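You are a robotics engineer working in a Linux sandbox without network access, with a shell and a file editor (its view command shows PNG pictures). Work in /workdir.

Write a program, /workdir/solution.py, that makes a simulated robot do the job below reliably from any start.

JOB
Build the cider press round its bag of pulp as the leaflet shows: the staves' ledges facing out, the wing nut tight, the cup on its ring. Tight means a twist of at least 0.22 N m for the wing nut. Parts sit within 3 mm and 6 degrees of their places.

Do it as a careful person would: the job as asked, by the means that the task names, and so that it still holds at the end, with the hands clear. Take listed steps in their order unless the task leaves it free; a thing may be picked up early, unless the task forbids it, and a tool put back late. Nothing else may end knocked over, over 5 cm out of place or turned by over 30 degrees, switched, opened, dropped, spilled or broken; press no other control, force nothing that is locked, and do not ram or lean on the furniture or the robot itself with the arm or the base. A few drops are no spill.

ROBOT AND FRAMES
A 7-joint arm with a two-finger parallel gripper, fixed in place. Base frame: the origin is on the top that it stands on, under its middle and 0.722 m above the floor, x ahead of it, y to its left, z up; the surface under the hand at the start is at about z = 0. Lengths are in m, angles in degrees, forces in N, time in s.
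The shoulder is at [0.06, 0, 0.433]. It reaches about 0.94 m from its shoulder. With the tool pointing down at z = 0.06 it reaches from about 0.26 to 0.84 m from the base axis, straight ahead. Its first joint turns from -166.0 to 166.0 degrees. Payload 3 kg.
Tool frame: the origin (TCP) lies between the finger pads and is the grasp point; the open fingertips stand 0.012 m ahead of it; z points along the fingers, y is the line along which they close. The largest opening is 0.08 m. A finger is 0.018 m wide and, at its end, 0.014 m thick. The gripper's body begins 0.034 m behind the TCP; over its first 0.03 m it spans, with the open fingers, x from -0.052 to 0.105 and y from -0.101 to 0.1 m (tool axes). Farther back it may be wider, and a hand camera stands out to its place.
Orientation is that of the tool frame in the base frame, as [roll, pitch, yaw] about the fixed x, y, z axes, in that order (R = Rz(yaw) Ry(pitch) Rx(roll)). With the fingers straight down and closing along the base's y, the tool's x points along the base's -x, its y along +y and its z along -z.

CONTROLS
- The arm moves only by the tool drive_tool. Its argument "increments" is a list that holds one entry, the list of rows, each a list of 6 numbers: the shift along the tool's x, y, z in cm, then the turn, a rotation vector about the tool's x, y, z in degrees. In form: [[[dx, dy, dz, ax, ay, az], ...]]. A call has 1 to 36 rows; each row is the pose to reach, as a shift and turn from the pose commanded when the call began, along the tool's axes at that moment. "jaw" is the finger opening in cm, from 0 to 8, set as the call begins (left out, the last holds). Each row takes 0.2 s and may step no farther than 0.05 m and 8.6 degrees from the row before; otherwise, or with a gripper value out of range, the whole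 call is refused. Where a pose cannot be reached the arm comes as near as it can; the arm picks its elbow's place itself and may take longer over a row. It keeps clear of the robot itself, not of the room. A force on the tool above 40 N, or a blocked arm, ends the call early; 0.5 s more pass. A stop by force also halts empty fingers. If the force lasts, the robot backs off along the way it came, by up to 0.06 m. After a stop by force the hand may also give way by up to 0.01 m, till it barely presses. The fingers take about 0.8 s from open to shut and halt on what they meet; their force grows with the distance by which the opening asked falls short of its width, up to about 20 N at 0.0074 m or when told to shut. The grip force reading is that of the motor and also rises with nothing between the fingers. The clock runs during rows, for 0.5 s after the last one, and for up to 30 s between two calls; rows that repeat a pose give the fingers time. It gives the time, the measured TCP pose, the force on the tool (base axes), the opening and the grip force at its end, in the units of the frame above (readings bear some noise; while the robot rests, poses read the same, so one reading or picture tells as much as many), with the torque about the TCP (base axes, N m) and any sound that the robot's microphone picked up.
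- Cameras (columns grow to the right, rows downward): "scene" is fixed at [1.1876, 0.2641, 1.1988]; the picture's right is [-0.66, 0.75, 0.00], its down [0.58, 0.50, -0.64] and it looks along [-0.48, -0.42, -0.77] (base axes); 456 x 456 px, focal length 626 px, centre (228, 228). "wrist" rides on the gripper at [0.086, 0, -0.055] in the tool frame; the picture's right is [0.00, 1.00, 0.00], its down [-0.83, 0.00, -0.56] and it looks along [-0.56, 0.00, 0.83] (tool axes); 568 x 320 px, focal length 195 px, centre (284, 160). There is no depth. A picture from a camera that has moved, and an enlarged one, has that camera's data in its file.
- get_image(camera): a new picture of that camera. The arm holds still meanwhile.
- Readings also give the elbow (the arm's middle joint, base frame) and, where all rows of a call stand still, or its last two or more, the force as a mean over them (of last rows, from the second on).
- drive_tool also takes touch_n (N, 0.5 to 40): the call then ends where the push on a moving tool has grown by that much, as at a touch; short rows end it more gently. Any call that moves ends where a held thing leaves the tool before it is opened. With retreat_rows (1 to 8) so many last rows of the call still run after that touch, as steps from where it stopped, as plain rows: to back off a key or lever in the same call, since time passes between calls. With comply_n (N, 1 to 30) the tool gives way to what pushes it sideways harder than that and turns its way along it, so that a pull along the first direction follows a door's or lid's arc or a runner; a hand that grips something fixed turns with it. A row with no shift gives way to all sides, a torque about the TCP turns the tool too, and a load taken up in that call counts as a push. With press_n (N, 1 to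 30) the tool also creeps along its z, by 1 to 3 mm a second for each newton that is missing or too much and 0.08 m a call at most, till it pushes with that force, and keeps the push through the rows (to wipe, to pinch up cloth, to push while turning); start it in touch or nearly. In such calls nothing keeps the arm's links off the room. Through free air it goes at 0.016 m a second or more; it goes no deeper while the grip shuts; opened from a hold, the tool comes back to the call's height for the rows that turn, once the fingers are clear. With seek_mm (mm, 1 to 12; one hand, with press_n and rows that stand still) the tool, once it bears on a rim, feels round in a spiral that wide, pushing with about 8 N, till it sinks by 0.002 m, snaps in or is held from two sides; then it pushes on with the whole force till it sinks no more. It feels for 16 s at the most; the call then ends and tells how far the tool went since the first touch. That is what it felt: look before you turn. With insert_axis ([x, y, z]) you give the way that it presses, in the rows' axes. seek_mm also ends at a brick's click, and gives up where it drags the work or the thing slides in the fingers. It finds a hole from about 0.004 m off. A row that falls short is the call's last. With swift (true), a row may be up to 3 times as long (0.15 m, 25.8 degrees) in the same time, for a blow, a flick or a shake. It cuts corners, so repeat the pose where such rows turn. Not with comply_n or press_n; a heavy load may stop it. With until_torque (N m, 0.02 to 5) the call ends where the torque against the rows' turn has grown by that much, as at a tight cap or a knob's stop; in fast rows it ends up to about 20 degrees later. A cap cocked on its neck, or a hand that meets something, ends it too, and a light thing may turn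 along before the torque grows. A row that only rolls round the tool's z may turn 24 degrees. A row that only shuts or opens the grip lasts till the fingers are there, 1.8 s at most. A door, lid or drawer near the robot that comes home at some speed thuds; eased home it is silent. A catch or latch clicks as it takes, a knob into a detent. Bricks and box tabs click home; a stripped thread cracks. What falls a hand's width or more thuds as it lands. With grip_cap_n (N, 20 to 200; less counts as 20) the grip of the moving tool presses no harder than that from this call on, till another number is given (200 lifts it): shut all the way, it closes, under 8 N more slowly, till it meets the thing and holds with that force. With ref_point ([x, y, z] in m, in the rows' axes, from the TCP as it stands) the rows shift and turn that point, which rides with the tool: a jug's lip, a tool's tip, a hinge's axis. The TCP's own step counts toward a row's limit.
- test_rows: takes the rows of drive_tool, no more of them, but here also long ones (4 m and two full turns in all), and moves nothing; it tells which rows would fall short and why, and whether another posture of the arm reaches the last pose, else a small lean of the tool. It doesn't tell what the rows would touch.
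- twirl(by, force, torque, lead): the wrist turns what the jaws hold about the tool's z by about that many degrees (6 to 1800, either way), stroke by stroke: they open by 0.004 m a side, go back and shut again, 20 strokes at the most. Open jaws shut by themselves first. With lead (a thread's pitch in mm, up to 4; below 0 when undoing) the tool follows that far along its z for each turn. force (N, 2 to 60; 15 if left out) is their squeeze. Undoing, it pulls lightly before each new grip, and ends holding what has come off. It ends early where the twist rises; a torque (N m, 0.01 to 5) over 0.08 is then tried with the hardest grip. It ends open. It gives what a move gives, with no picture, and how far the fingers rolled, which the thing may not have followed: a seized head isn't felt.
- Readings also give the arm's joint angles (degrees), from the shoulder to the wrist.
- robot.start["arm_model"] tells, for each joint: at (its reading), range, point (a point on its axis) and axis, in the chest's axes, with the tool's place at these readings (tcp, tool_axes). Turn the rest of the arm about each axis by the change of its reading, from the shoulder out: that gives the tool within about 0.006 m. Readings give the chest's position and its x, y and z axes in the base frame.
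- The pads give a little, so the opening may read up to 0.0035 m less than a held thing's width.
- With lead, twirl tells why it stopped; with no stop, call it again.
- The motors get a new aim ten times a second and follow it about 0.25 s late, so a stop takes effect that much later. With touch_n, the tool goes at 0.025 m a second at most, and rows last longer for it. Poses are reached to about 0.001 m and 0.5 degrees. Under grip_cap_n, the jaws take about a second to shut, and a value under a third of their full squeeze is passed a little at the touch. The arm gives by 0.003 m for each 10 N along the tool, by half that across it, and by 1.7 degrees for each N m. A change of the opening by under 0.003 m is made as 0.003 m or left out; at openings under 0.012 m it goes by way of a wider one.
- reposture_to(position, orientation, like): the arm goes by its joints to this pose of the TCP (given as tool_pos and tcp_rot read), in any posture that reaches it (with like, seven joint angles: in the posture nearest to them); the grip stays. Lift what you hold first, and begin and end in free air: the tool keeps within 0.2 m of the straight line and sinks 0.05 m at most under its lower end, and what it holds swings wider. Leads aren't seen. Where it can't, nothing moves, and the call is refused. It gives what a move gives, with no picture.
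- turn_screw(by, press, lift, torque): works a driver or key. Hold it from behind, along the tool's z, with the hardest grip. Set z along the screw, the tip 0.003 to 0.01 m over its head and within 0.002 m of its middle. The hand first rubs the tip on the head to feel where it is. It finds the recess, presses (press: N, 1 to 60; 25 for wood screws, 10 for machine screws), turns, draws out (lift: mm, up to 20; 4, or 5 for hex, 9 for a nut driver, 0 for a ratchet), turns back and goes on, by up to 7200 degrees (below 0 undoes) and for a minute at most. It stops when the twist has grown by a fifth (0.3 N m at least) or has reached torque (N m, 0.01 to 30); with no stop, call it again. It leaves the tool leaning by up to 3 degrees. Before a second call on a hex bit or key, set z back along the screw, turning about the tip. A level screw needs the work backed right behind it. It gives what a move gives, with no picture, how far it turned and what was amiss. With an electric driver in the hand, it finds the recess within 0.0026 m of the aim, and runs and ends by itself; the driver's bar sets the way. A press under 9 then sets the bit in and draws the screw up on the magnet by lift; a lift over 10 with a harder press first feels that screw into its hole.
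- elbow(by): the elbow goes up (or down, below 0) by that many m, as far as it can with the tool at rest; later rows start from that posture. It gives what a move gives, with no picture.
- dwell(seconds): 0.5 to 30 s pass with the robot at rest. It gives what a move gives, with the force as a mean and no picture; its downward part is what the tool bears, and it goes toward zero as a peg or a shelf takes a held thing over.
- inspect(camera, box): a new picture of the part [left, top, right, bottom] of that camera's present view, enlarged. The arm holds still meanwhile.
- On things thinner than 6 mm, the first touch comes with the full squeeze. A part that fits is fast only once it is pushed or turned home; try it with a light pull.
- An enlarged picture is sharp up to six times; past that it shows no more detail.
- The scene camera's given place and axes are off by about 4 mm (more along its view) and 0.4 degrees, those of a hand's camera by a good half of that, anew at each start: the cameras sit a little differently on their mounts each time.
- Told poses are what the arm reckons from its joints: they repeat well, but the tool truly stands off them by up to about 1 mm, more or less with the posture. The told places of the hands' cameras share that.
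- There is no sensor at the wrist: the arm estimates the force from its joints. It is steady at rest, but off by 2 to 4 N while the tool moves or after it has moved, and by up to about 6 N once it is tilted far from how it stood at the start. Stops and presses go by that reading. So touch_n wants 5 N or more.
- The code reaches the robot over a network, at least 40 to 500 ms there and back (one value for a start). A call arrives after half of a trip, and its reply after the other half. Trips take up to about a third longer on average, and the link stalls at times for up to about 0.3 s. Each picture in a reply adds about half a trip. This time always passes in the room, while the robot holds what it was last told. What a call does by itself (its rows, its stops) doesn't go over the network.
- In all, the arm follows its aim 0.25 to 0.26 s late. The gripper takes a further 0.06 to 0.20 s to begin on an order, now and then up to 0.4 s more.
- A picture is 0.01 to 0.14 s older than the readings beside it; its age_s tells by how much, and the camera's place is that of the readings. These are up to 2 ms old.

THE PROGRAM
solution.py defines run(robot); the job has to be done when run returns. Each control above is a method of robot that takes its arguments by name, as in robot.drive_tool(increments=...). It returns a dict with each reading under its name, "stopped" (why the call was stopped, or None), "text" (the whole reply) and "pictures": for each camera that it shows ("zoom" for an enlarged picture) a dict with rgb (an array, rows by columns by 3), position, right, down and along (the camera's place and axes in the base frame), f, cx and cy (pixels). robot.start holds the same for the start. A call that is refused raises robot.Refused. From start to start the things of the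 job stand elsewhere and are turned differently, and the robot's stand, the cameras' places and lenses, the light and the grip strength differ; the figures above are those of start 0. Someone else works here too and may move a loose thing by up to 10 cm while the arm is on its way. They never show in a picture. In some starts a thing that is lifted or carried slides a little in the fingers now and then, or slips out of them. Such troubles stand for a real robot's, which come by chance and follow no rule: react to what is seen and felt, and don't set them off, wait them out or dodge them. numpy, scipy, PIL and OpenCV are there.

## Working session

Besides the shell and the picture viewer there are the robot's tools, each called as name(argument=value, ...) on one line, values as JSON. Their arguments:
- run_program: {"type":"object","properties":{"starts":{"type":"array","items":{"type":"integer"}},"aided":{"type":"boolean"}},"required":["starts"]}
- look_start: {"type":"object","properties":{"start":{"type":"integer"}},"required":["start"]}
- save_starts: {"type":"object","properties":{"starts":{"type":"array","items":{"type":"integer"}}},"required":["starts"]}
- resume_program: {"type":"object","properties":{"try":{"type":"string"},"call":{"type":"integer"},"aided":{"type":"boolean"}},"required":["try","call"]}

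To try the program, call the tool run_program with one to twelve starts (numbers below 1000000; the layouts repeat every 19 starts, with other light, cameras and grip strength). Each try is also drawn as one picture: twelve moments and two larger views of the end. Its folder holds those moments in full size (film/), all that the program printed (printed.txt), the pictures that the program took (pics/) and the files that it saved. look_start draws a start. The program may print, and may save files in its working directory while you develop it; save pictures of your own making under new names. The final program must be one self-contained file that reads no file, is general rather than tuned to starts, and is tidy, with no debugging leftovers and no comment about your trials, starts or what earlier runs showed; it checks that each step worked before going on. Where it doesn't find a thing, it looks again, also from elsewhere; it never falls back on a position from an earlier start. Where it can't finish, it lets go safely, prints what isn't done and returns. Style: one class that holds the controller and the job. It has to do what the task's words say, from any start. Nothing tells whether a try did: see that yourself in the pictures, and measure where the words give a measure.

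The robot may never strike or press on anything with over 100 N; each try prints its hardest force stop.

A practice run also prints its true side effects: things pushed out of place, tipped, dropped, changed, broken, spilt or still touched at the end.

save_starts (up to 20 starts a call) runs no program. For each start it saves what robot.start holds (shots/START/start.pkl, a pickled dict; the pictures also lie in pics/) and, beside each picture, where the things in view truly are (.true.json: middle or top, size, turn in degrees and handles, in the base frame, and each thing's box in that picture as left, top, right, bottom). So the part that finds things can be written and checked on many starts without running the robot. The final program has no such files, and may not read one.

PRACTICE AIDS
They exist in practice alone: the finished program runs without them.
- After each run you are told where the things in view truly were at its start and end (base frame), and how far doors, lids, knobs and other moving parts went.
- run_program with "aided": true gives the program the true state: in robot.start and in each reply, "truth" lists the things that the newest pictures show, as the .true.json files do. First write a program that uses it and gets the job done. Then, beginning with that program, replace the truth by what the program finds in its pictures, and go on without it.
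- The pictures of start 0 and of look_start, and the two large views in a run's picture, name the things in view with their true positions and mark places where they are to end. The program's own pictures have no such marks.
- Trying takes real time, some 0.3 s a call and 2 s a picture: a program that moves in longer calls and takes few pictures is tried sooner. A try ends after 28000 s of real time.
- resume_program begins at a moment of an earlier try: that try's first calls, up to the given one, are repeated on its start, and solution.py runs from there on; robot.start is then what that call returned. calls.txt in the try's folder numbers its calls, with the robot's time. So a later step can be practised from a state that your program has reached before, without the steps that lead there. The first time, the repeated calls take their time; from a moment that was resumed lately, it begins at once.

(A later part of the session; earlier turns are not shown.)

```bash
cd /workdir; cat dev/p8_job.py
```

```text
    # ------------------------------------------------------------ finding and measuring

    def calibrate(self, things, spreads, views, reaches):
        """Fits the things together with the place of the camera on its mount."""
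        for reach in reaches:
            error = settle_poses(things, spreads, views, self.others(*things), reach * MM, leeway(3, 3, 0.3, 0.3), JITTER)
            self.mount = self.mount @ twisted(np.eye(4), error)
            for view in views:
                view.pose = view.told @ self.mount

    def find_mat(self, views):
        guess = guess_mat(views)
        mats = [make_thing("mat", guess @ turn(Z, yaw)) for yaw in (0, 180)]
        for mat in mats:
            search_pose(mat, views, self.things, leeway(8, 0, 0, 1), self.random)
            for reach in (0.012, 0.007):
                settle_poses([mat], [leeway(6, 0, 0, 1)], views, self.things, reach, view_spread=leeway(2, 2, 0.2, 0.2))
        self.mat = max(mats, key=lambda mat: edge_support(mat, views, self.things)[0])
        self.things.append(self.mat)
        self.calibrate([self.mat], [leeway(4, 0, 0, 0.5)], views, (8, 5, 3))
        log("mat", self.mat.pose[:3, 3], bearing(self.mat.pose[:3, 0]), edge_support(self.mat, views, self.others(self.mat)), twist_between(np.eye(4), self.mount))

    def views_round(self, points, bearings, margin=0.01, distance=0.38):
        """Pictures of the points from several sides."""
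        centre, views = points.mean(0), []
        for side in bearings:
            eyes = [centre + distance * unit(heading(side + aside) * slope + Z)
                    for slope in (0.6, 0.4) for aside in (0, -25, 25)]
            if self.face(centre, eyes, [0, -0.3, -0.3, -0.3, -0.6, -0.6]):
                views.append(self.snap(points, margin))
        return views

    def table_cells(self):
        return lattice(self.mat.pose @ shift(0, 0.12), 0.66, 0.38, CELL)

    def missing(self):
        counts = {name: count - sum(t.name == name for t in self.things) for name, (count, _) in PARTS.items()}
        return {name: count for name, count in counts.items() if count}

    def take_stock(self):
        """Finds the mat, the stand and the parts, and calibrates the hand's camera on them."""
        self.move(shift(z=max(0, 0.38 - self.tool[2, 3])) @ self.aim)
        views = self.survey()
        self.find_mat(views)
        for attempt in range(3):
            if self.missing():
                views = self.survey(0.04) if attempt else views
                self.things += find_parts(self.missing(), views, self.table_cells(), self.things, self.mat, self.random)
        self.stand = next((t for t in self.things if t.name == "stand"), None)
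        if not self.stand:
            raise Impasse("the stand was not found")
        near = self.views_round(carry(self.stand.pose, TRAY[:-1]), (0, 90, 180, 270))
        self.calibrate([self.mat, self.stand], [leeway(2, 0, 0, 0.2), leeway(3, 2, 1, 1)], views + near, (5, 3, 2, 1.5))
        self.footing, self.stand.lost = self.stand.pose, edge_support(self.stand, near, self.others(self.stand))[0] < LIKELY
        log("stand", show(self.stand.pose), edge_support(self.stand, near, self.others(self.stand)), twist_between(np.eye(4), self.mount))
        for thing in self.loose():
            grounded(refit(thing, views, self.things, leeway(1.5, 1, 1, 2), self.random), self.mat)
        for thing in self.loose():
            self.tell_ends(thing)
        self.things += [make_thing(name, NOWHERE) for name, count in self.missing().items() for _ in range(count)]

    def tell_ends(self, thing):
        """Looks at a lying stave from its sides, to tell its tongue from its foot."""
        if thing.name == "stave" and thing.pose[2, 2] < 0.97:
            along = bearing(thing.pose[:3, 2])
            views = self.views_round(corners_of(thing), (along + 90, along - 90), distance=0.27)
            if views:
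                self.confirm(thing, views, 1.0)

    def loose(self):
        return [t for t in self.others() if t.name in PARTS and t is not self.stand and not t.seat]

    def confirm(self, thing, views=None, bias=1.3, within=0.012):
        """Measures a loose part, by default from where the hand is, and notes if it is not there."""
        views = views or [self.snap(corners_of(thing), 0.02)]
        fit = examine(thing, views, self.others(thing), self.mat, self.random, bias)
        log("  confirm", thing.name, show(fit.pose), "moved", gap(thing.pose, fit.pose), "support", fit.support, fit.evidence)
        log_view("confirm", views[-1], [fit], self.others(thing))
        last, evidence = edge_support(fit, views[-1:], self.others(thing))
        moved = np.linalg.norm(middle_of(fit) - middle_of(thing))
        thing.lost = fit.support < LIKELY or last < 0.25 and evidence > 20 or moved > within
        thing.pose = thing.pose if thing.lost else fit.pose

    def look_round(self, views, skipped):
        """Checks that the loose parts near the camera, in wide pictures, are where they were."""
        for thing in self.loose():
            near = [v for v in views if gap(v.pose, thing.pose)[0] < 1.3 * MM * v.f and in_frame(v, corners_of(thing)).all()]
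            if near and thing is not skipped and not thing.lost:
                fit = refit(make_thing(thing.name, thing.pose), near, self.others(thing), leeway(1.5, 0.3, 0.3, 2), self.random)
                log("    round", thing.name, thing.pose[:3, 3], gap(thing.pose, fit.pose), fit.support, fit.evidence)
                thing.lost = fit.evidence > 20 and fit.support < 0.15
                thing.pose = grounded(fit, self.mat).pose if fit.evidence > 20 and fit.support > SURE else thing.pose

    def put(self, thing, at):
        """Notes where a thing is; what sits on the stand goes with it."""
        for rider in self.things:
            if rider.seat and thing is self.stand:
                rider.pose = at @ inverse(thing.pose) @ rider.pose
        thing.pose = at

    def occupant(self, seat):
        return next((t for t in self.things if t.seat is seat), None)

    def note_seat(self, part):
        """Notes in which seat, if in any, the part now sits as it should."""
        part.seat = None
        for seat in LEAFLET + BESIDE_RING * (not self.tight):
            if seat.name == part.name and not part.lost and not self.occupant(seat):
                errors = [misfit(seat, self.stand.pose @ place, part.pose) for place in (seat.pose, seat.ways[0][-1])]
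                part.seat = seat if np.less(errors, (0.0025, 5)).all(1).any() else part.seat

    def astray(self, part, distance, degrees):
        return np.greater(misfit(part.seat, self.stand.pose @ part.seat.pose, part.pose), (distance, degrees)).any()

    def sightings(self, name, last):
        """Ever wider looks for a lost thing: pictures, cells, the height up to which it may lie, and likely poses."""
        for span, first in () if last is None else ((130, 45), (200, 0)):
            centre, guesses = pose(carry(last, SHAPES[name].centre) * (X + Y)), [last]
            points = carry(centre, lathe((span, 20), sides=8) * MM)
            if gap(centre, self.stand.pose)[0] < 0.2:
                points = np.r_[points, carry(self.stand.pose, TRAY)]
                guesses = [last, *[self.stand.pose @ seat.pose for seat in LEAFLET if seat.name == name and not self.occupant(seat)]]
            guesses = [at @ turn(Z, a) for at in guesses for a in range(0, 180, 20 if name == "wing nut" else 180)]
            views = self.views_round(points, range(first, 360, 90), SHAPES[name].radius / 2, 0.42)
            yield views, lattice(centre, *[1.4 * span * MM] * 2, CELL), 0.245, guesses
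        for _ in range(2):
            yield self.survey(0.04), self.table_cells(), 0.1, []

    def find_again(self, thing):
        """Looks for a lost thing round where it was, and then over the whole table; doubtful finds get a close look.

        Each time that it has to be looked for again without having been in the fingers, a find is trusted less.
        """
        thing.seat, best = None, []
        for views, cells, height, guesses in self.sightings(thing.name, thing.last if thing.pose is NOWHERE else thing.pose):
            self.look_round(views, thing)
            known = [t for t in self.others(thing) if not t.lost and not (t.seat and thing is self.stand)]
            fits = find_lost(thing.name, guesses, views, cells, height, known, self.mat, self.random)
            log("  search", thing.name, len(views), [(show(t.pose), t.support) for t in fits])
            log_views("search", views, fits, known)
            for fit in list(fits):
                if not best_apart(fits, 1, CERTAIN):
                    views = self.views_round(corners_of(fit), range(20, 360, 90), 0.025, 0.3)
                    cells = lattice(pose(middle_of(fit) * (X + Y)), *[fit.shape.radius + 0.04] * 2, CELL)
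                    fits = [t for t in fits if t is not fit]
                    fits += find_lost(fit.name, [fit.pose], views, cells, middle_of(fit)[2] + 0.07, known, self.mat, self.random)
                    log("  close look", thing.name, len(views), [(show(t.pose), t.support) for t in fits])
                    log_views("close", views, best_apart(fits, 1, 0), known)
            best = best_apart(best + fits, 1, (LIKELY + SURE) / 2)
            if best_apart(best, 1, SURE + thing.doubt):
                break
        if not best:
            raise Impasse(f"a {thing.name} is not to be found")
        self.put(thing, best[0].pose)
        thing.lost, thing.doubt = False, thing.doubt + 0.1
        self.footing = thing.pose if thing is self.stand else self.footing
        self.tell_ends(thing)
        self.note_seat(thing)

    def measure_stand(self, across=1.0):
        """Fits the stand, with all that is on it, to a picture from the arm's present posture.

        One picture tells little of its tilt and height: they are kept from when it was seen from all sides.
        From low down the camera sees the board edge-on, which tells nothing.
        """
        if (self.tool @ CAMERA)[2, 3] < 0.08:
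            return
        view = self.snap(carry(self.stand.pose, TRAY) if self.tool[2, 3] > 0.15 else corners_of(self.stand))
        tray = shift(z=0.07)
        slid = twist_between(self.footing @ tray, self.stand.pose @ tray) * (1, 1, 0, 0, 0, 1)
        for spread in (leeway(across, 0.5, 0.05, across / 3), leeway(4, 0.7, 0.2, 1.5)):
            fit = refit(make_thing("stand", twisted(self.footing @ tray, slid) @ inverse(tray)), [view],
                        [t for t in self.things if t is not self.stand], spread, self.random)
            log("  stand moved", 1000 * twist_between(self.stand.pose, fit.pose), "support", fit.support, fit.evidence)
            log_view("stand", view, [fit], self.others(self.stand))
            if fit.evidence < 25:
                return
            if fit.support > 0.3:
                self.put(self.stand, fit.pose)
                return
        self.stand.lost = True
        raise Mishap("the stand was not where it had been")

    def measure_held(self):
        """Measures how the part lies in the fingers; it must not have slid since this was last known.

        One picture tells depth poorly, so the hold that the part was taken in stands till it is clearly beaten.
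        """
        part, before = self.held, self.hold
        part.pose = self.tool @ before
        view, fits = self.snap(corners_of(part)), []
        sag = unit(-view.tool[2, :3] * (X + Z) + 0.01 * Z) * MM
        slips = [pose(distance * sag) for distance in (9, 17, 25, 33)] + [turn(Y, a) for a in (-15, 15, -30, 30)]
        trials = [(self.known_hold, 0.25, 0.3, 0.11), (before, 1.5, 2.5, 0.05), (before, 4, 6, 0), (before, 9, 13, 0)]
        for hold, slide, swivel, credit in trials + [(slip @ before, 4, 6, -0.04) for slip in slips]:
            spread = leeway_in_hand(view.tool, (view.tool @ hold)[:3, 3], slide, swivel)
            fits.append(refit(make_thing(part.name, view.tool @ hold), [view], self.others(), spread, self.random))
            fits[-1].credit = credit
            if len(fits) > 1 and max(t.support for t in fits) > CERTAIN:
                break
        fit = max(fits, key=lambda t: t.support + t.credit)
        log("  held", part.name, "change", 1000 * twist_between(inverse(self.hold), inverse(fit.pose) @ view.tool), "support", [t.support for t in fits], fit.evidence, self.width)
        log_view("held", view, [fit], self.others())
        part.pose, self.hold = fit.pose, inverse(view.tool) @ fit.pose
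        self.known_hold = self.known_hold if fit is fits[0] else self.hold
        if np.greater(gap(inverse(before), inverse(self.hold)), (0.003, 4)).any():
            raise Mishap(f"the {part.name} slid in the fingers")

    # ------------------------------------------------------------ taking and putting

    def feel(self, target, stride=0.001, force=6):
        """Moves gently toward the target till something is touched; how far short of it the tool stopped."""
        self.move(target, stride=stride, touch_n=force)
        log("  feel", self.stopped, "short", 1000 * (self.tool[:3, 3] - target[:3, 3]), "force", self.force)
        return gap(self.tool, target)[0]

    def approach(self, thing, tool, opening, joints):
        """Brings the hand close to a pose at a loose part; that pose, as the part is then seen to lie."""
        planned = thing.pose
        self.jaws(opening)
        self.travel(joints)
        self.look_round([self.snap()], thing)
        views = []
        for back, within in ((0.04, 0.012), (0.02, 0.004)):
            views.append(self.snap(corners_of(thing), 0.02))
            self.confirm(thing, views, within=within)
            if any(t.lost for t in self.things) or gap(planned, thing.pose)[1] > 20:
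                raise Mishap("a part was not where it had been")
            target = thing.pose @ inverse(planned) @ tool
            if self.hand_room(target, opening, self.clutter(thing), 70) < 0.5 * MM:
                raise Mishap(f"the hand has too little room at a {thing.name}")
            self.above = target @ shift(z=-gap(self.above, target)[0])
            self.move(*[self.above] * (back > 0.03), target @ shift(z=-back), stride=0.015)
        return target

    def take(self, move):
        """Grips a part and lifts it."""
        thing, planned = move.thing, move.thing.pose
        tool = self.approach(thing, planned @ move.grip.pose, move.pick.opening, move.pick.joints[0])
        thing.lost = True
        if self.feel(tool, 0.002, 8) > 0.003:
            thing.lost, self.shunned = bool(self.stopped), [*self.shunned, tool]
            raise Mishap(f"the fingers met something on their way to a {thing.name}")
        self.jaws(0)
        log("  gripped", self.width, move.grip.width, self.reply["grip_force"], self.force)
        if abs(self.width - move.grip.width + MM) > min(0.0035, 0.5 * move.grip.width):
            self.jaws(move.pick.opening)
< truncated lines 249-358 >
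...s asked.

        A grip off the hub's middle jolts the stack, so each grip is set by the side pushes felt in those before.
        The last strokes are short and quick, so that the parts under the nut have no time to creep.
        """
        grip = next(grip for grip in grips_for(nut.name) if grip.final)
        off = inverse(nut.pose @ grip.pose) @ self.aim
        if np.linalg.norm(off[:2, 3]) > 0.01 or angle(off[:3, 2], Z) > 5:
            self.hover([nut.pose @ grip.pose @ turn(Z, a) for a in range(0, 360, 30)], self.clutter(nut))
        driven, stalls, wary, aside = False, 0, 0, np.zeros(3)
        for _ in range(70):
            self.move(*self.rolls(STROKE[0] - self.joints[6]), swing=8)
            self.above, expected = self.aim, bearing(nut.pose[:3, 0])
            self.measure_placed(nut, [make_thing(nut.name, nut.pose @ turn(Z, lag)) for lag in range(0, 180, 15)], 1.7, 6)
            self.check_seat(nut)
            low = (inverse(self.stand.pose) @ nut.pose)[2, 3] < NUT_LOW
            stalls = stalls + 1 if driven and 6 < (bearing(nut.pose[:3, 0]) - expected) % 180 < 160 else 0
            log("    lag", (bearing(nut.pose[:3, 0]) - expected + 20) % 180 - 20, low, stalls, wary)
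            if stalls > (0 if low else 1):
                self.tight = True
                return
            tool = min((nut.pose @ turn(Z, a) @ grip.pose for a in (0, 180)), key=lambda t: gap(t, self.aim)[1])
            tool = tool @ pose(aside.clip(-1.5, 1.5) * MM)
            self.jaws(0.04)
            self.move(tool @ shift(z=-0.03), tool @ shift(z=-0.008), stride=0.008)
            if self.feel(tool, 0.003, 8) > 0.003:
                raise Mishap("the fingers met something on their way to the wing nut")
            aside += 0.15 * Y * self.jaws(0).clip(-3, 3)
            tool, driven = self.tool, abs(self.width - grip.width) < 0.004
            if driven and (low or stalls or wary):
                self.move(self.aim @ turn(Z, 36), swing=20)
                log("    nudged", self.torque, self.width)
            elif driven:
                self.wind()
            driven, wary = driven and not self.stopped, 3 if self.stopped else max(wary - 1, 0)
            nut.pose = self.tool @ inverse(tool) @ nut.pose
            aside += 0.08 * X * self.jaws(0.04).clip(-4, 4)
            log("    aside", aside)
            self.move(self.aim @ shift(z=-0.03), stride=0.008)
        raise Impasse("the wing nut does not come tight")

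    def measure_placed(self, part, guesses, across=1.5, yaw=2):
        """Measures a part that was put on the press. The ring round the cup tells best where the stand is under that."""
        self.measure_stand()
        view = self.snap(corners_of(part))
        slid = [make_thing(part.name, guesses[0].pose @ shift(x * MM)) for x in (-9, -6, -3, 3, 6, 9) if part.name == "block"]
        fits = [refit(t, [view], self.others(part), leeway(across, 1, 0.7, yaw), self.random) for t in guesses + slid]
        fit = max(fits, key=lambda t: t.support * (1 if t is not fits[0] else 1.1 if slid else 1.5))
        log_view("seat", view, [fit], self.others(part))
        part.pose, part.lost = fit.pose, fit.support < 0.3 and fit.evidence > 10
        if part.name == "cup" and not part.lost:
            place = self.stand.pose @ LEAFLET[-1].pose
            ring = make_thing("ring", place @ shift(z=(inverse(place) @ part.pose)[2, 3]))
            refit(ring, [view], self.others(self.stand), leeway(2.5, 0, 0, 0), self.random)
            log("  ring", 1000 * (ring.pose - place)[:3, 3], ring.support, ring.evidence)
            if ring.support > SURE and ring.evidence > 15:
                self.put(self.stand, pose((ring.pose - place)[:3, 3]) @ self.stand.pose)
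        log("  in seat", show(inverse(self.stand.pose) @ fit.pose), [t.support for t in fits], fit.evidence)

    def check_seat(self, part):
        self.note_seat(part)
        if not part.seat:
            part.lost = True
            raise Mishap(f"a {part.name} does not sit as it should")

    def level_shift(self, part, start, end):
        """The shift along the stand's board that takes the part's middle from one pose to another."""
        axes = self.stand.pose[:3, :2]
        return axes @ axes.T @ (carry(end, part.shape.centre) - carry(start, part.shape.centre))

    def adjust(self, part, place, tool, drop, most=0.012):
        """Grips a part again as the hand left it at that pose, and slides it to its place, till it is seen to be there."""
        for attempt in range(3):
            error = np.linalg.norm(self.level_shift(part, part.pose, self.stand.pose @ place))
            if part.lost or not (1.3 + 0.25 * attempt) * MM < error < most or angle(part.pose[:3, 2], self.stand.pose[:3, 2]) > 4:
                return
            tool = pose(self.level_shift(part, tool @ self.hold, part.pose)) @ tool
            self.move(tool @ shift(z=-0.03))
            if self.feel(tool, 0.003, 8) > 0.003:
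                self.move(self.above)
                return
            self.jaws(0)
            centred = pose(tool[:3, 1] * (inverse(tool) @ self.tool)[1, 3]) @ part.pose
            self.held, self.hold = part, inverse(self.tool) @ centred
            for _ in range(2):
                step = self.level_shift(part, self.tool @ self.hold, self.stand.pose @ place)
                if np.linalg.norm(step) > 0.5 * MM and not self.stopped:
                    self.feel(pose(step) @ self.aim, max(0.001, np.linalg.norm(step) / 11), 8)
            tool = self.aim
            self.release(drop)
            self.measure_placed(part, [make_thing(part.name, part.pose)])

    def deliver(self, goal, seat):
        """Puts the held part in its seat or, if that is not the goal or can't be done now, on a free spot."""
        part = self.held
        drop = self.plan_drop(goal, seat)
        if not drop and self.shunned:
            raise Impasse(f"there is nowhere to put the {part.name} down")
        if not drop:
            self.lay_down()
            return
        log("  drop", "seat" if drop.goal.seat else "stage", "caution", self.caution, "room", drop.room, drop.joints[1].round())
        self.travel(drop.joints[-1])
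        self.measure_held()
        if not drop.goal.seat:
            self.set_down(drop)
            return
        way = [inverse(self.stand.pose) @ at for at in drop.way]
        self.measure_stand(1.5)
        self.move(self.over(way[0]))
        self.start_nut(way[1:]) if seat.name == "wing nut" else self.insert(way[1:])
        tool = self.aim
        self.release(drop)
        self.measure_placed(part, [*likenesses(make_thing(part.name, part.pose)), make_thing(part.name, self.stand.pose @ way[-1])])
        if part.name in ("half plate", "block", "cup"):
            self.adjust(part, way[-1], tool, drop)
        self.check_seat(part)

    def check_blocks(self, blocks):
        for block in blocks:
            self.measure_placed(block, [make_thing("block", at) for at in (block.pose, self.stand.pose @ block.seat.pose)])
            self.check_seat(block)

    def squeeze(self, blocks):
        """Pushes the two blocks together to their places, with a finger on the outer side of each."""
        clutter, opening, self.caution = self.clutter(*blocks), 0.076, 0.6
        tools = [self.stand.pose @ shift(z=0.196) @ turn(Z, yaw) @ turn(Y, lean) for yaw in (0, 180) for lean in range(140, 221, 10)]
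        self.jaws(opening)
        place = inverse(self.stand.pose) @ self.hover([t for t in tools if self.hand_room(t, opening, clutter, 70) > 0.003], clutter)
        self.check_blocks(blocks)
        for back in (0.035, 0.018):
            self.measure_stand()
            self.move(self.stand.pose @ place @ shift(z=-back), stride=0.008)
        if self.feel(self.stand.pose @ place, 0.002, 8) > 0.003:
            raise Mishap("the fingers met something on their way to the blocks")
        self.jaws(0.0565)
        log("  squeezed", self.width, self.force, self.reply["grip_force"])
        self.jaws(opening)
        self.move(self.aim @ shift(z=-0.03), self.above, stride=0.012)
        self.check_blocks(blocks)
        if any(self.astray(block, 0.0025, 5) for block in blocks):
            raise Mishap("the blocks did not close up")

    # ------------------------------------------------------------ the job

    def draw_back(self):
        """Takes the hand back into free air."""
        if self.held:
            self.jaws(0)
        if self.above is not None and gap(self.aim, self.above)[0] > 0.002:
            self.move(self.above, stride=0.01, touch_n=15)

    def recover(self):
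        """Draws the hand back and finds again whatever was lost from sight or from the fingers."""
        self.draw_back()
        for thing in self.others() * 2:
            if thing.lost:
                self.find_again(thing)

    def candidates(self, name, last):
        """The loose parts of that name: the one last moved, then those farthest from the robot."""
        return sorted((t for t in self.loose() if t.name == name),
                      key=lambda t: (not (last and t is last.thing), -np.linalg.norm(t.pose[:2, 3])))

    def fill(self, seat):
        """Brings a part to that seat, in as many moves and attempts as it takes."""
        move, self.shunned, setbacks = None, [], 0
        for _ in range(24):
            try:
                self.recover()
                if not self.held and not self.occupant(seat):
                    move, setbacks = self.plan(self.candidates(seat.name, move), seat, move), 0
                    log_move(self, move, seat)
                    self.take(move) if move.goal else self.drag(move)
                if self.held:
                    self.deliver(move.goal if setbacks < 4 else None, seat)
                if self.occupant(seat) and seat.name == "wing nut" and not self.tight:
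                    self.tighten(self.occupant(seat))
                if self.occupant(seat):
                    return
            except (Mishap, ValueError, self.robot.Refused) as mishap:
                print(f"Setback: {mishap}.")
                log_trace(mishap)
                setbacks += 1
                if move and move.goal and not self.held and not move.thing.lost:
                    self.shunned.append(move.thing.pose @ move.grip.pose)
            except Impasse:
                if not self.shunned:
                    raise
                self.shunned = []
        raise Impasse(f"no {seat.name} could be brought to its place")

    def close_up(self, seats):
        """The blocks are set down wide, to leave room for a finger between them; this brings them to their places."""
        for _ in range(4):
            for seat in seats:
                self.fill(seat)
            try:
                return self.squeeze([self.occupant(seat) for seat in seats])
            except (Mishap, Impasse, self.robot.Refused) as mishap:
                print(f"Setback: {mishap}.")

    def stand_by(self, cup):
        """Stands the cup beside its ring, so that its step is short: parts under a tight nut may creep meanwhile."""
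        slides = [self.plan_slide(self.stand.pose @ spot.pose, self.clutter(cup)) for spot in BESIDE_RING]
        costs = [slide.cost + slide.grip.cost if slide else np.inf for slide in slides]
        try:
            if any(slides):
                self.fill(BESIDE_RING[np.argmin(costs)])
        except Impasse as reason:
            print(f"Setback: {reason}.")

    def slide_home(self, cup):
        """Slides the cup onto its ring, if it stands beside it."""
        slide, cup.seat = cup.seat and self.plan_slide(cup.pose, self.clutter(cup)), None
        try:
            if slide:
                log("== %.0f" % self.reply["time"], "slide", show(slide.grip.pose), slide.opening, slide.joints[-1].round())
                tool = self.approach(cup, cup.pose @ slide.grip.pose, slide.opening, slide.joints[-1])
                self.grip, self.hold = slide.grip, inverse(slide.grip.pose)
                self.measure_stand()
                self.adjust(cup, LEAFLET[-1].pose, tool, slide, 0.07)
                self.check_seat(cup)
        except (Mishap, self.robot.Refused) as mishap:
            print(f"Setback: {mishap}.")

    def inspect_press(self):
        """Measures the stand and all parts on it from four sides, and notes those that do not sit as they should."""
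        views = self.views_round(carry(self.stand.pose, np.r_[TRAY, [(0.145, 0, 0.02)]]), range(0, 360, 90), distance=0.3)
        stand = refit(make_thing("stand", self.stand.pose), views, self.others(self.stand), leeway(1.5, 1, 0.2, 0.5), self.random)
        self.put(self.stand, stand.pose)
        for part in [t for t in self.things if t.seat]:
            refit(part, views, self.others(part), leeway(2.2, 1, 0.7, 3), self.random)
            log("  final", part.name, show(inverse(self.stand.pose) @ part.pose), misfit(part.seat, self.stand.pose @ part.seat.pose, part.pose), part.support, part.evidence)
            if part.evidence > 40 and (part.support < 0.15 or self.astray(part, 0.003, 6)):
                part.seat, part.lost = None, True
        log_views("final", views, [t for t in self.things if t.seat], self.things)

    def build(self):
        self.take_stock()
        cup = next(t for t in self.things if t.name == "cup")
        for seat in LEAFLET:
            if seat.name == "disc":
                self.close_up([other for other in LEAFLET if other.name == "block"])
            elif seat.name == "wing nut":
                self.stand_by(cup)
            elif seat.name == "cup":
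                self.slide_home(cup)
            self.fill(seat)
            log_state(self)
        self.inspect_press()
        self.fill(LEAFLET[-1])

    def let_go(self):
        """Sets down what is still in the fingers, on a free spot or else right under them, and draws back."""
        for attempt in range(4):
            try:
                self.draw_back()
                if self.held and attempt < 2:
                    self.deliver(None, next(seat for seat in LEAFLET if seat.name == self.held.name))
                elif self.held:
                    self.lay_down()
                return
            except Exception as reason:
                print(f"Setback: {reason}.")
                log_trace(reason)

    def work(self):
        """Does the job, ends with the hand empty and clear, and tells what is not done."""
        try:
            self.build()
        except Exception as reason:
            print(f"Stopped: {reason}.")
            log_trace(reason)
        self.let_go()
        missing = [f"{seat.name} not in its place" for seat in LEAFLET if not self.occupant(seat)]
        missing += ["wing nut not tight"] * (not self.tight)
        print("Not done: " + ", ".join(missing) + "." if missing else "The press is built and its wing nut is tight.")
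        log_state(self)
        log_truth(self)


def run(robot):
    CiderPress(robot).work()
```

```bash
cd /workdir; sed -n 246,362p dev/p8_job.py
```

```text
        log("  gripped", self.width, move.grip.width, self.reply["grip_force"], self.force)
        if abs(self.width - move.grip.width + MM) > min(0.0035, 0.5 * move.grip.width):
            self.jaws(move.pick.opening)
            raise Mishap(f"the fingers did not close on a {thing.name} as they should")
        self.held, self.grip, self.hold = thing, move.grip, inverse(self.tool) @ thing.pose
        self.hold = self.known_hold = shift(y=-carry(self.hold, move.grip.contact)[1]) @ self.hold
        lift = [thing.pose @ inverse(planned) @ at @ inverse(self.hold) for at in move.pick.way[-2::-1]]
        thing.lost, thing.doubt, self.above = False, 0.0, lift[-1]
        self.move(*lift, stride=0.015)
        self.measure_held()

    def drag(self, move):
        """Drags a part over the ground with the fingertips pressed on its top."""
        thing = move.thing
        start = self.approach(thing, move.tools[0], move.opening, move.joints[0])
        thing.lost, self.shunned = True, [*self.shunned, start]
        if self.feel(shift(z=-0.005) @ start) > 0.012 or not self.stopped:
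            raise Mishap(f"the fingers did not come down on a {thing.name} as they should")
        tools = [self.aim @ inverse(move.tools[0]) @ tool for tool in move.tools]
        self.move(*tools[1:], stride=0.002, swing=2, press_n=8)
        log("  dragged", self.stopped, self.force)
        self.above, thing.pose = self.aim @ shift(z=-0.08), self.aim @ inverse(tools[0]) @ thing.pose
        self.move(shift(z=0.006) @ self.aim, self.above, stride=0.015)
        self.confirm(thing)

    def release(self, drop):
        """Lets go of the part and draws the hand back."""
        part, self.held = self.held, None
        part.pose, self.above = self.tool @ self.hold, self.aim @ shift(z=-drop.back)
        self.jaws(drop.opening)
        self.move(self.aim @ shift(z=-0.03), stride=0.006)
        self.move(self.above)

    def set_down(self, drop):
        """Stands the held part on a free spot."""
        part, way = self.held, drop.way
        self.move(*[at @ inverse(self.hold) for at in [*way[:-1], shift(z=0.02) @ way[-1]][:len(way)]], stride=0.015)
        self.feel(shift(z=0.004) @ way[-1] @ inverse(self.hold), 0.004, 8)
        self.feel(shift(z=-0.004) @ way[-1] @ inverse(self.hold), force=5)
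        self.release(drop)
        self.confirm(part)

    def lay_down(self):
        """Sets the held part down right under the fingers, where no better spot can be reached."""
        self.held.lost = True
        self.feel(shift(z=-self.aim[2, 3]) @ self.aim, 0.005)
        self.release(Record(back=0.08, opening=self.width + 0.012))

    def over(self, place):
        """The tool's pose that has the held part at a pose in the stand's frame."""
        return self.stand.pose @ place @ inverse(self.hold)

    def line_up(self, place):
        """Brings the held part to a pose in the stand's frame, by what the camera sees of both."""
        for attempt in range(5):
            self.move(pose(RUN_UP) @ self.over(place), stride=0.012)
            self.move(self.over(place), stride=0.003, rest=1)
            self.measure_held()
            self.measure_stand()
            error = twist_between(self.stand.pose @ place, self.held.pose)
            log("  line up", 1000 * error[:3], np.degrees(error[3:]))
            if np.linalg.norm(error[:2]) < (0.5 + 0.1 * attempt) * MM and np.linalg.norm(error[3:]) < np.radians(1):
                return

    def insert(self, way):
        """Takes the held part down the way, given in the stand's frame, till it is felt to be home.

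        Where it bears on a rim it is lifted and tried a little aside, mostly along the camera's line of sight.
        """
        for ahead, aside in PECKS:
            sight = bearing((inverse(self.stand.pose) @ self.aim)[:3, :3] @ (self.hold[:3, 3] - CAMERA[:3, 3]))
            self.line_up(pose((ahead * heading(sight) + aside * heading(sight + 90)) * MM) @ way[0])
            for place in way[1:-1]:
                self.feel(self.over(place), 0.003, 8)
            home = self.over(way[-1])
            below = pose((self.aim - home)[:3, 3] * (X + Y) * (len(way) < 3) - 0.004 * Z) @ home
            self.feel(below, force=8)
            if 0.003 < (self.tool - home)[2, 3] < 0.55 * (way[-2] - way[-1])[2, 3]:
                self.feel(below, force=10)
            log("  seated?", 1000 * (self.tool[:3, 3] - home[:3, 3]), ahead, aside)
            if gap(self.tool, home)[0] < 0.003 + 0.001 * np.hypot(ahead, aside) / 2 or self.tool[2, 3] < home[2, 3]:
                return
            self.move(*map(self.over, way[-2::-1]), stride=0.005)
        raise Mishap(f"the {self.held.name} would not go home")

    def rolls(self, degrees, lead=0.0):
        """Poses that roll the tool about its own axis, and advance it by the lead for each turn."""
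        return [self.aim @ shift(z=lead * a / 360) @ turn(Z, a) for a in np.linspace(0, degrees, 4)[1:]]

    def start_nut(self, way):
        """Sets the nut on the spindle with the wrist wound back, and turns it into the thread."""
        self.move(*self.rolls(STROKE[0] - 90 - self.joints[6]), swing=8)
        self.above, yaw = self.aim, bearing((inverse(self.stand.pose) @ self.aim @ self.hold)[:3, 0])
        self.insert([pose(place[:3, 3]) @ turn(Z, yaw) for place in way])
        self.wind()

    def wind(self):
        """Turns the gripped nut on to the end of the wrist's stroke, unless the twist rises."""
        self.move(*self.rolls(STROKE[1] - self.joints[6], PITCH), swing=5.2, until_torque=0.6)
        log("    wound", bool(self.stopped), self.force, self.torque, self.joints[6], self.width)

    def hover(self, tools, clutter):
        """Takes the hand into the free air behind the handiest of those poses, and returns that one."""
        options = [(self.strain(rows).max() + 8 * (1 + tool[2, 2]), rows[0], tool) for tool in tools
                   for rows in [self.reach(clutter, tool @ shift(z=-0.06), tool)] if rows is not None]
        if not options:
            raise Impasse("the top of the press is out of reach")
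        _, joints, tool = min(options, key=lambda option: option[0] + np.abs(option[1] - self.joints).max() / 300)
        self.travel(joints)
        return tool

    def tighten(self, nut):
        """Turns the nut down till the fingers slide round its hub, which takes about twice the twist that is asked.

        A grip off the hub's middle jolts the stack, so each grip is set by the side pushes felt in those before.
        The last strokes are short and quick, so that the parts under the nut have no time to creep.
        """
```

```bash
cd /workdir; export OMP_NUM_THREADS=1 OPENBLAS_NUM_THREADS=1; python3 dev/build.py; python3 -c "import ast;ast.parse(open('solution.py').read())"; grep -n "resume\|pickle" solution.py | head; wc solution.py; cat dev/build.py; cat dev/dbg.py | head -70
```

```text
2326 lines
203:import pickle, os, time, warnings
225:    pickle.dump(dict(tag=tag,view={k:v for k,v in vars(view).items() if k not in('image','blockers','mask')},things=[(t.name,t.pose) for t in things],
231:    pickle.dump(dict(mount=job.mount,footing=job.footing,things=[(t.name,t.pose,[i for i,s in enumerate(LEAFLET) if s is t.seat]) for t in job.things],time=job.reply['time'],
  2326  15723 130120 solution.py
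"""build.py [final] [extra part ...]: writes solution.py"""
import sys,re,ast
final='final' in sys.argv; extra=[a for a in sys.argv[1:] if a!='final']
parts=['p1_geom']+([] if final else ['dbg'])+['p2_arm','p3_vision','p4_shapes','p4b_grips','p5_find','p6_control','p7_plan','p8_job']+extra
src=''.join(open('/workdir/dev/%s.py'%p).read() for p in parts)
if final: src=''.join(l for l in src.splitlines(True) if not re.match(r'\s*log(_\w+)?\(',l))
ast.parse(src); open('/workdir/solution.py','w').write(src); print(len(src.splitlines()),'lines')
import pickle, os, time, warnings
warnings.filterwarnings('ignore',message='Gimbal')
np.set_printoptions(suppress=True, linewidth=200, legacy='1.25')
def _r(x):
    if isinstance(x,(np.ndarray,float,np.floating)): return np.round(x,4 if np.abs(x).max(initial=0)<0.1 else 2)
    if isinstance(x,(list,tuple)): return [_r(y) for y in x]
    return x
import builtins,sys
_live=os.path.basename(os.getcwd())[:3].isdigit()
_out=open('log.txt','w') if _live else sys.stdout
def print(*a,**k):
    if _live and 'file' not in k: builtins.print(*a,file=_out,flush=True)
    builtins.print(*a,**k)
def log(*a):
    builtins.print(*[str(_r(x)).replace('the force on the tool changed by as much as was asked; the commanded pose now lies on the row\'s line, as far along as the tool got','TOUCH') for x in a],file=_out,flush=True)
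def show(T):
    return '%s%s'%((T[:3,3]*1000).round(1),Rotation.from_matrix(T[:3,:3]).as_euler('xyz',degrees=True).round(1))
_n=[0]
def log_view(tag,view,things,others):
    if not os.path.basename(os.getcwd())[:3].isdigit(): return
    _n[0]+=1; log('   [view %d]'%_n[0])
    cv2.imwrite('v%03d.png'%_n[0],view.image[...,::-1].astype(np.uint8))
    pickle.dump(dict(tag=tag,view={k:v for k,v in vars(view).items() if k not in('image','blockers','mask')},things=[(t.name,t.pose) for t in things],
        others=[(t.name,t.pose) for t in others if not any(t is x for x in things)],blockers=[b.shape.high[1] for b in view.blockers]),open('v%03d.pk'%_n[0],'wb'))
_k=[0]
def log_state(job):
    _k[0]+=1
    log('## state',_k[0],'time',job.reply['time'],'cpu %.0f'%time.process_time())
    pickle.dump(dict(mount=job.mount,footing=job.footing,things=[(t.name,t.pose,[i for i,s in enumerate(LEAFLET) if s is t.seat]) for t in job.things],time=job.reply['time'],
        held=[i for i,t in enumerate(job.things) if t is job.held],hold=job.hold,grip=job.grip,start=dict(arm_model=job.robot.start['arm_model'],pictures=job.robot.start['pictures'])),open('state%02d.pk'%_k[0],'wb'))
def log_swing(job,joints):
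    d=np.abs(job.joints-joints).max()
    if d>3: log('   swing off',d,job.joints.round(),joints.round(),job.stopped)
def log_views(tag,views,things,others):
    for v in views[:4]: log_view(tag,v,things,others)
def log_likeness(fits,views):
    if len(views)<3 and views[0].f>400: log('    likeness',[round(t.support,2) for t in fits])
def log_stop(job):
    if job.stopped and 'changed by as much' not in job.stopped and 'torque grew' not in job.stopped: log('  STOP',job.reply['time'],job.stopped,job.width,job.force)
def log_move(job,m,seat):
    if not m.goal: log('== %.0f'%job.reply['time'],seat.name,'DRAG',show(m.thing.pose),'to',show(m.tools[-1]),m.opening,m.joints[1].round(),job.caution)
    else: log('== %.0f'%job.reply['time'],seat.name,'seat' if m.goal.seat else 'stage',show(m.thing.pose),'grip',show(m.grip.pose),m.pick.joints[1].round(),m.drop.joints[1].round(),job.caution,'cpu %.0f'%time.process_time())
def log_truth(job,tag=''):
    if 'truth' not in job.robot.start: return
    T=job.robot.get_image(camera='scene')['truth']+job.robot.get_image(camera='wrist')['truth']
    log('  truth',tag,sorted({(t['name'][-7:],*np.round(1000*np.array(t['centre'])).astype(int).tolist(),t.get('yaw')) for t in T if not tag or tag in t['name']},key=str))

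def log_trace(e):
    import traceback
    if type(e) not in (InterruptedError,LookupError): print('TRACE',traceback.format_exc())
```

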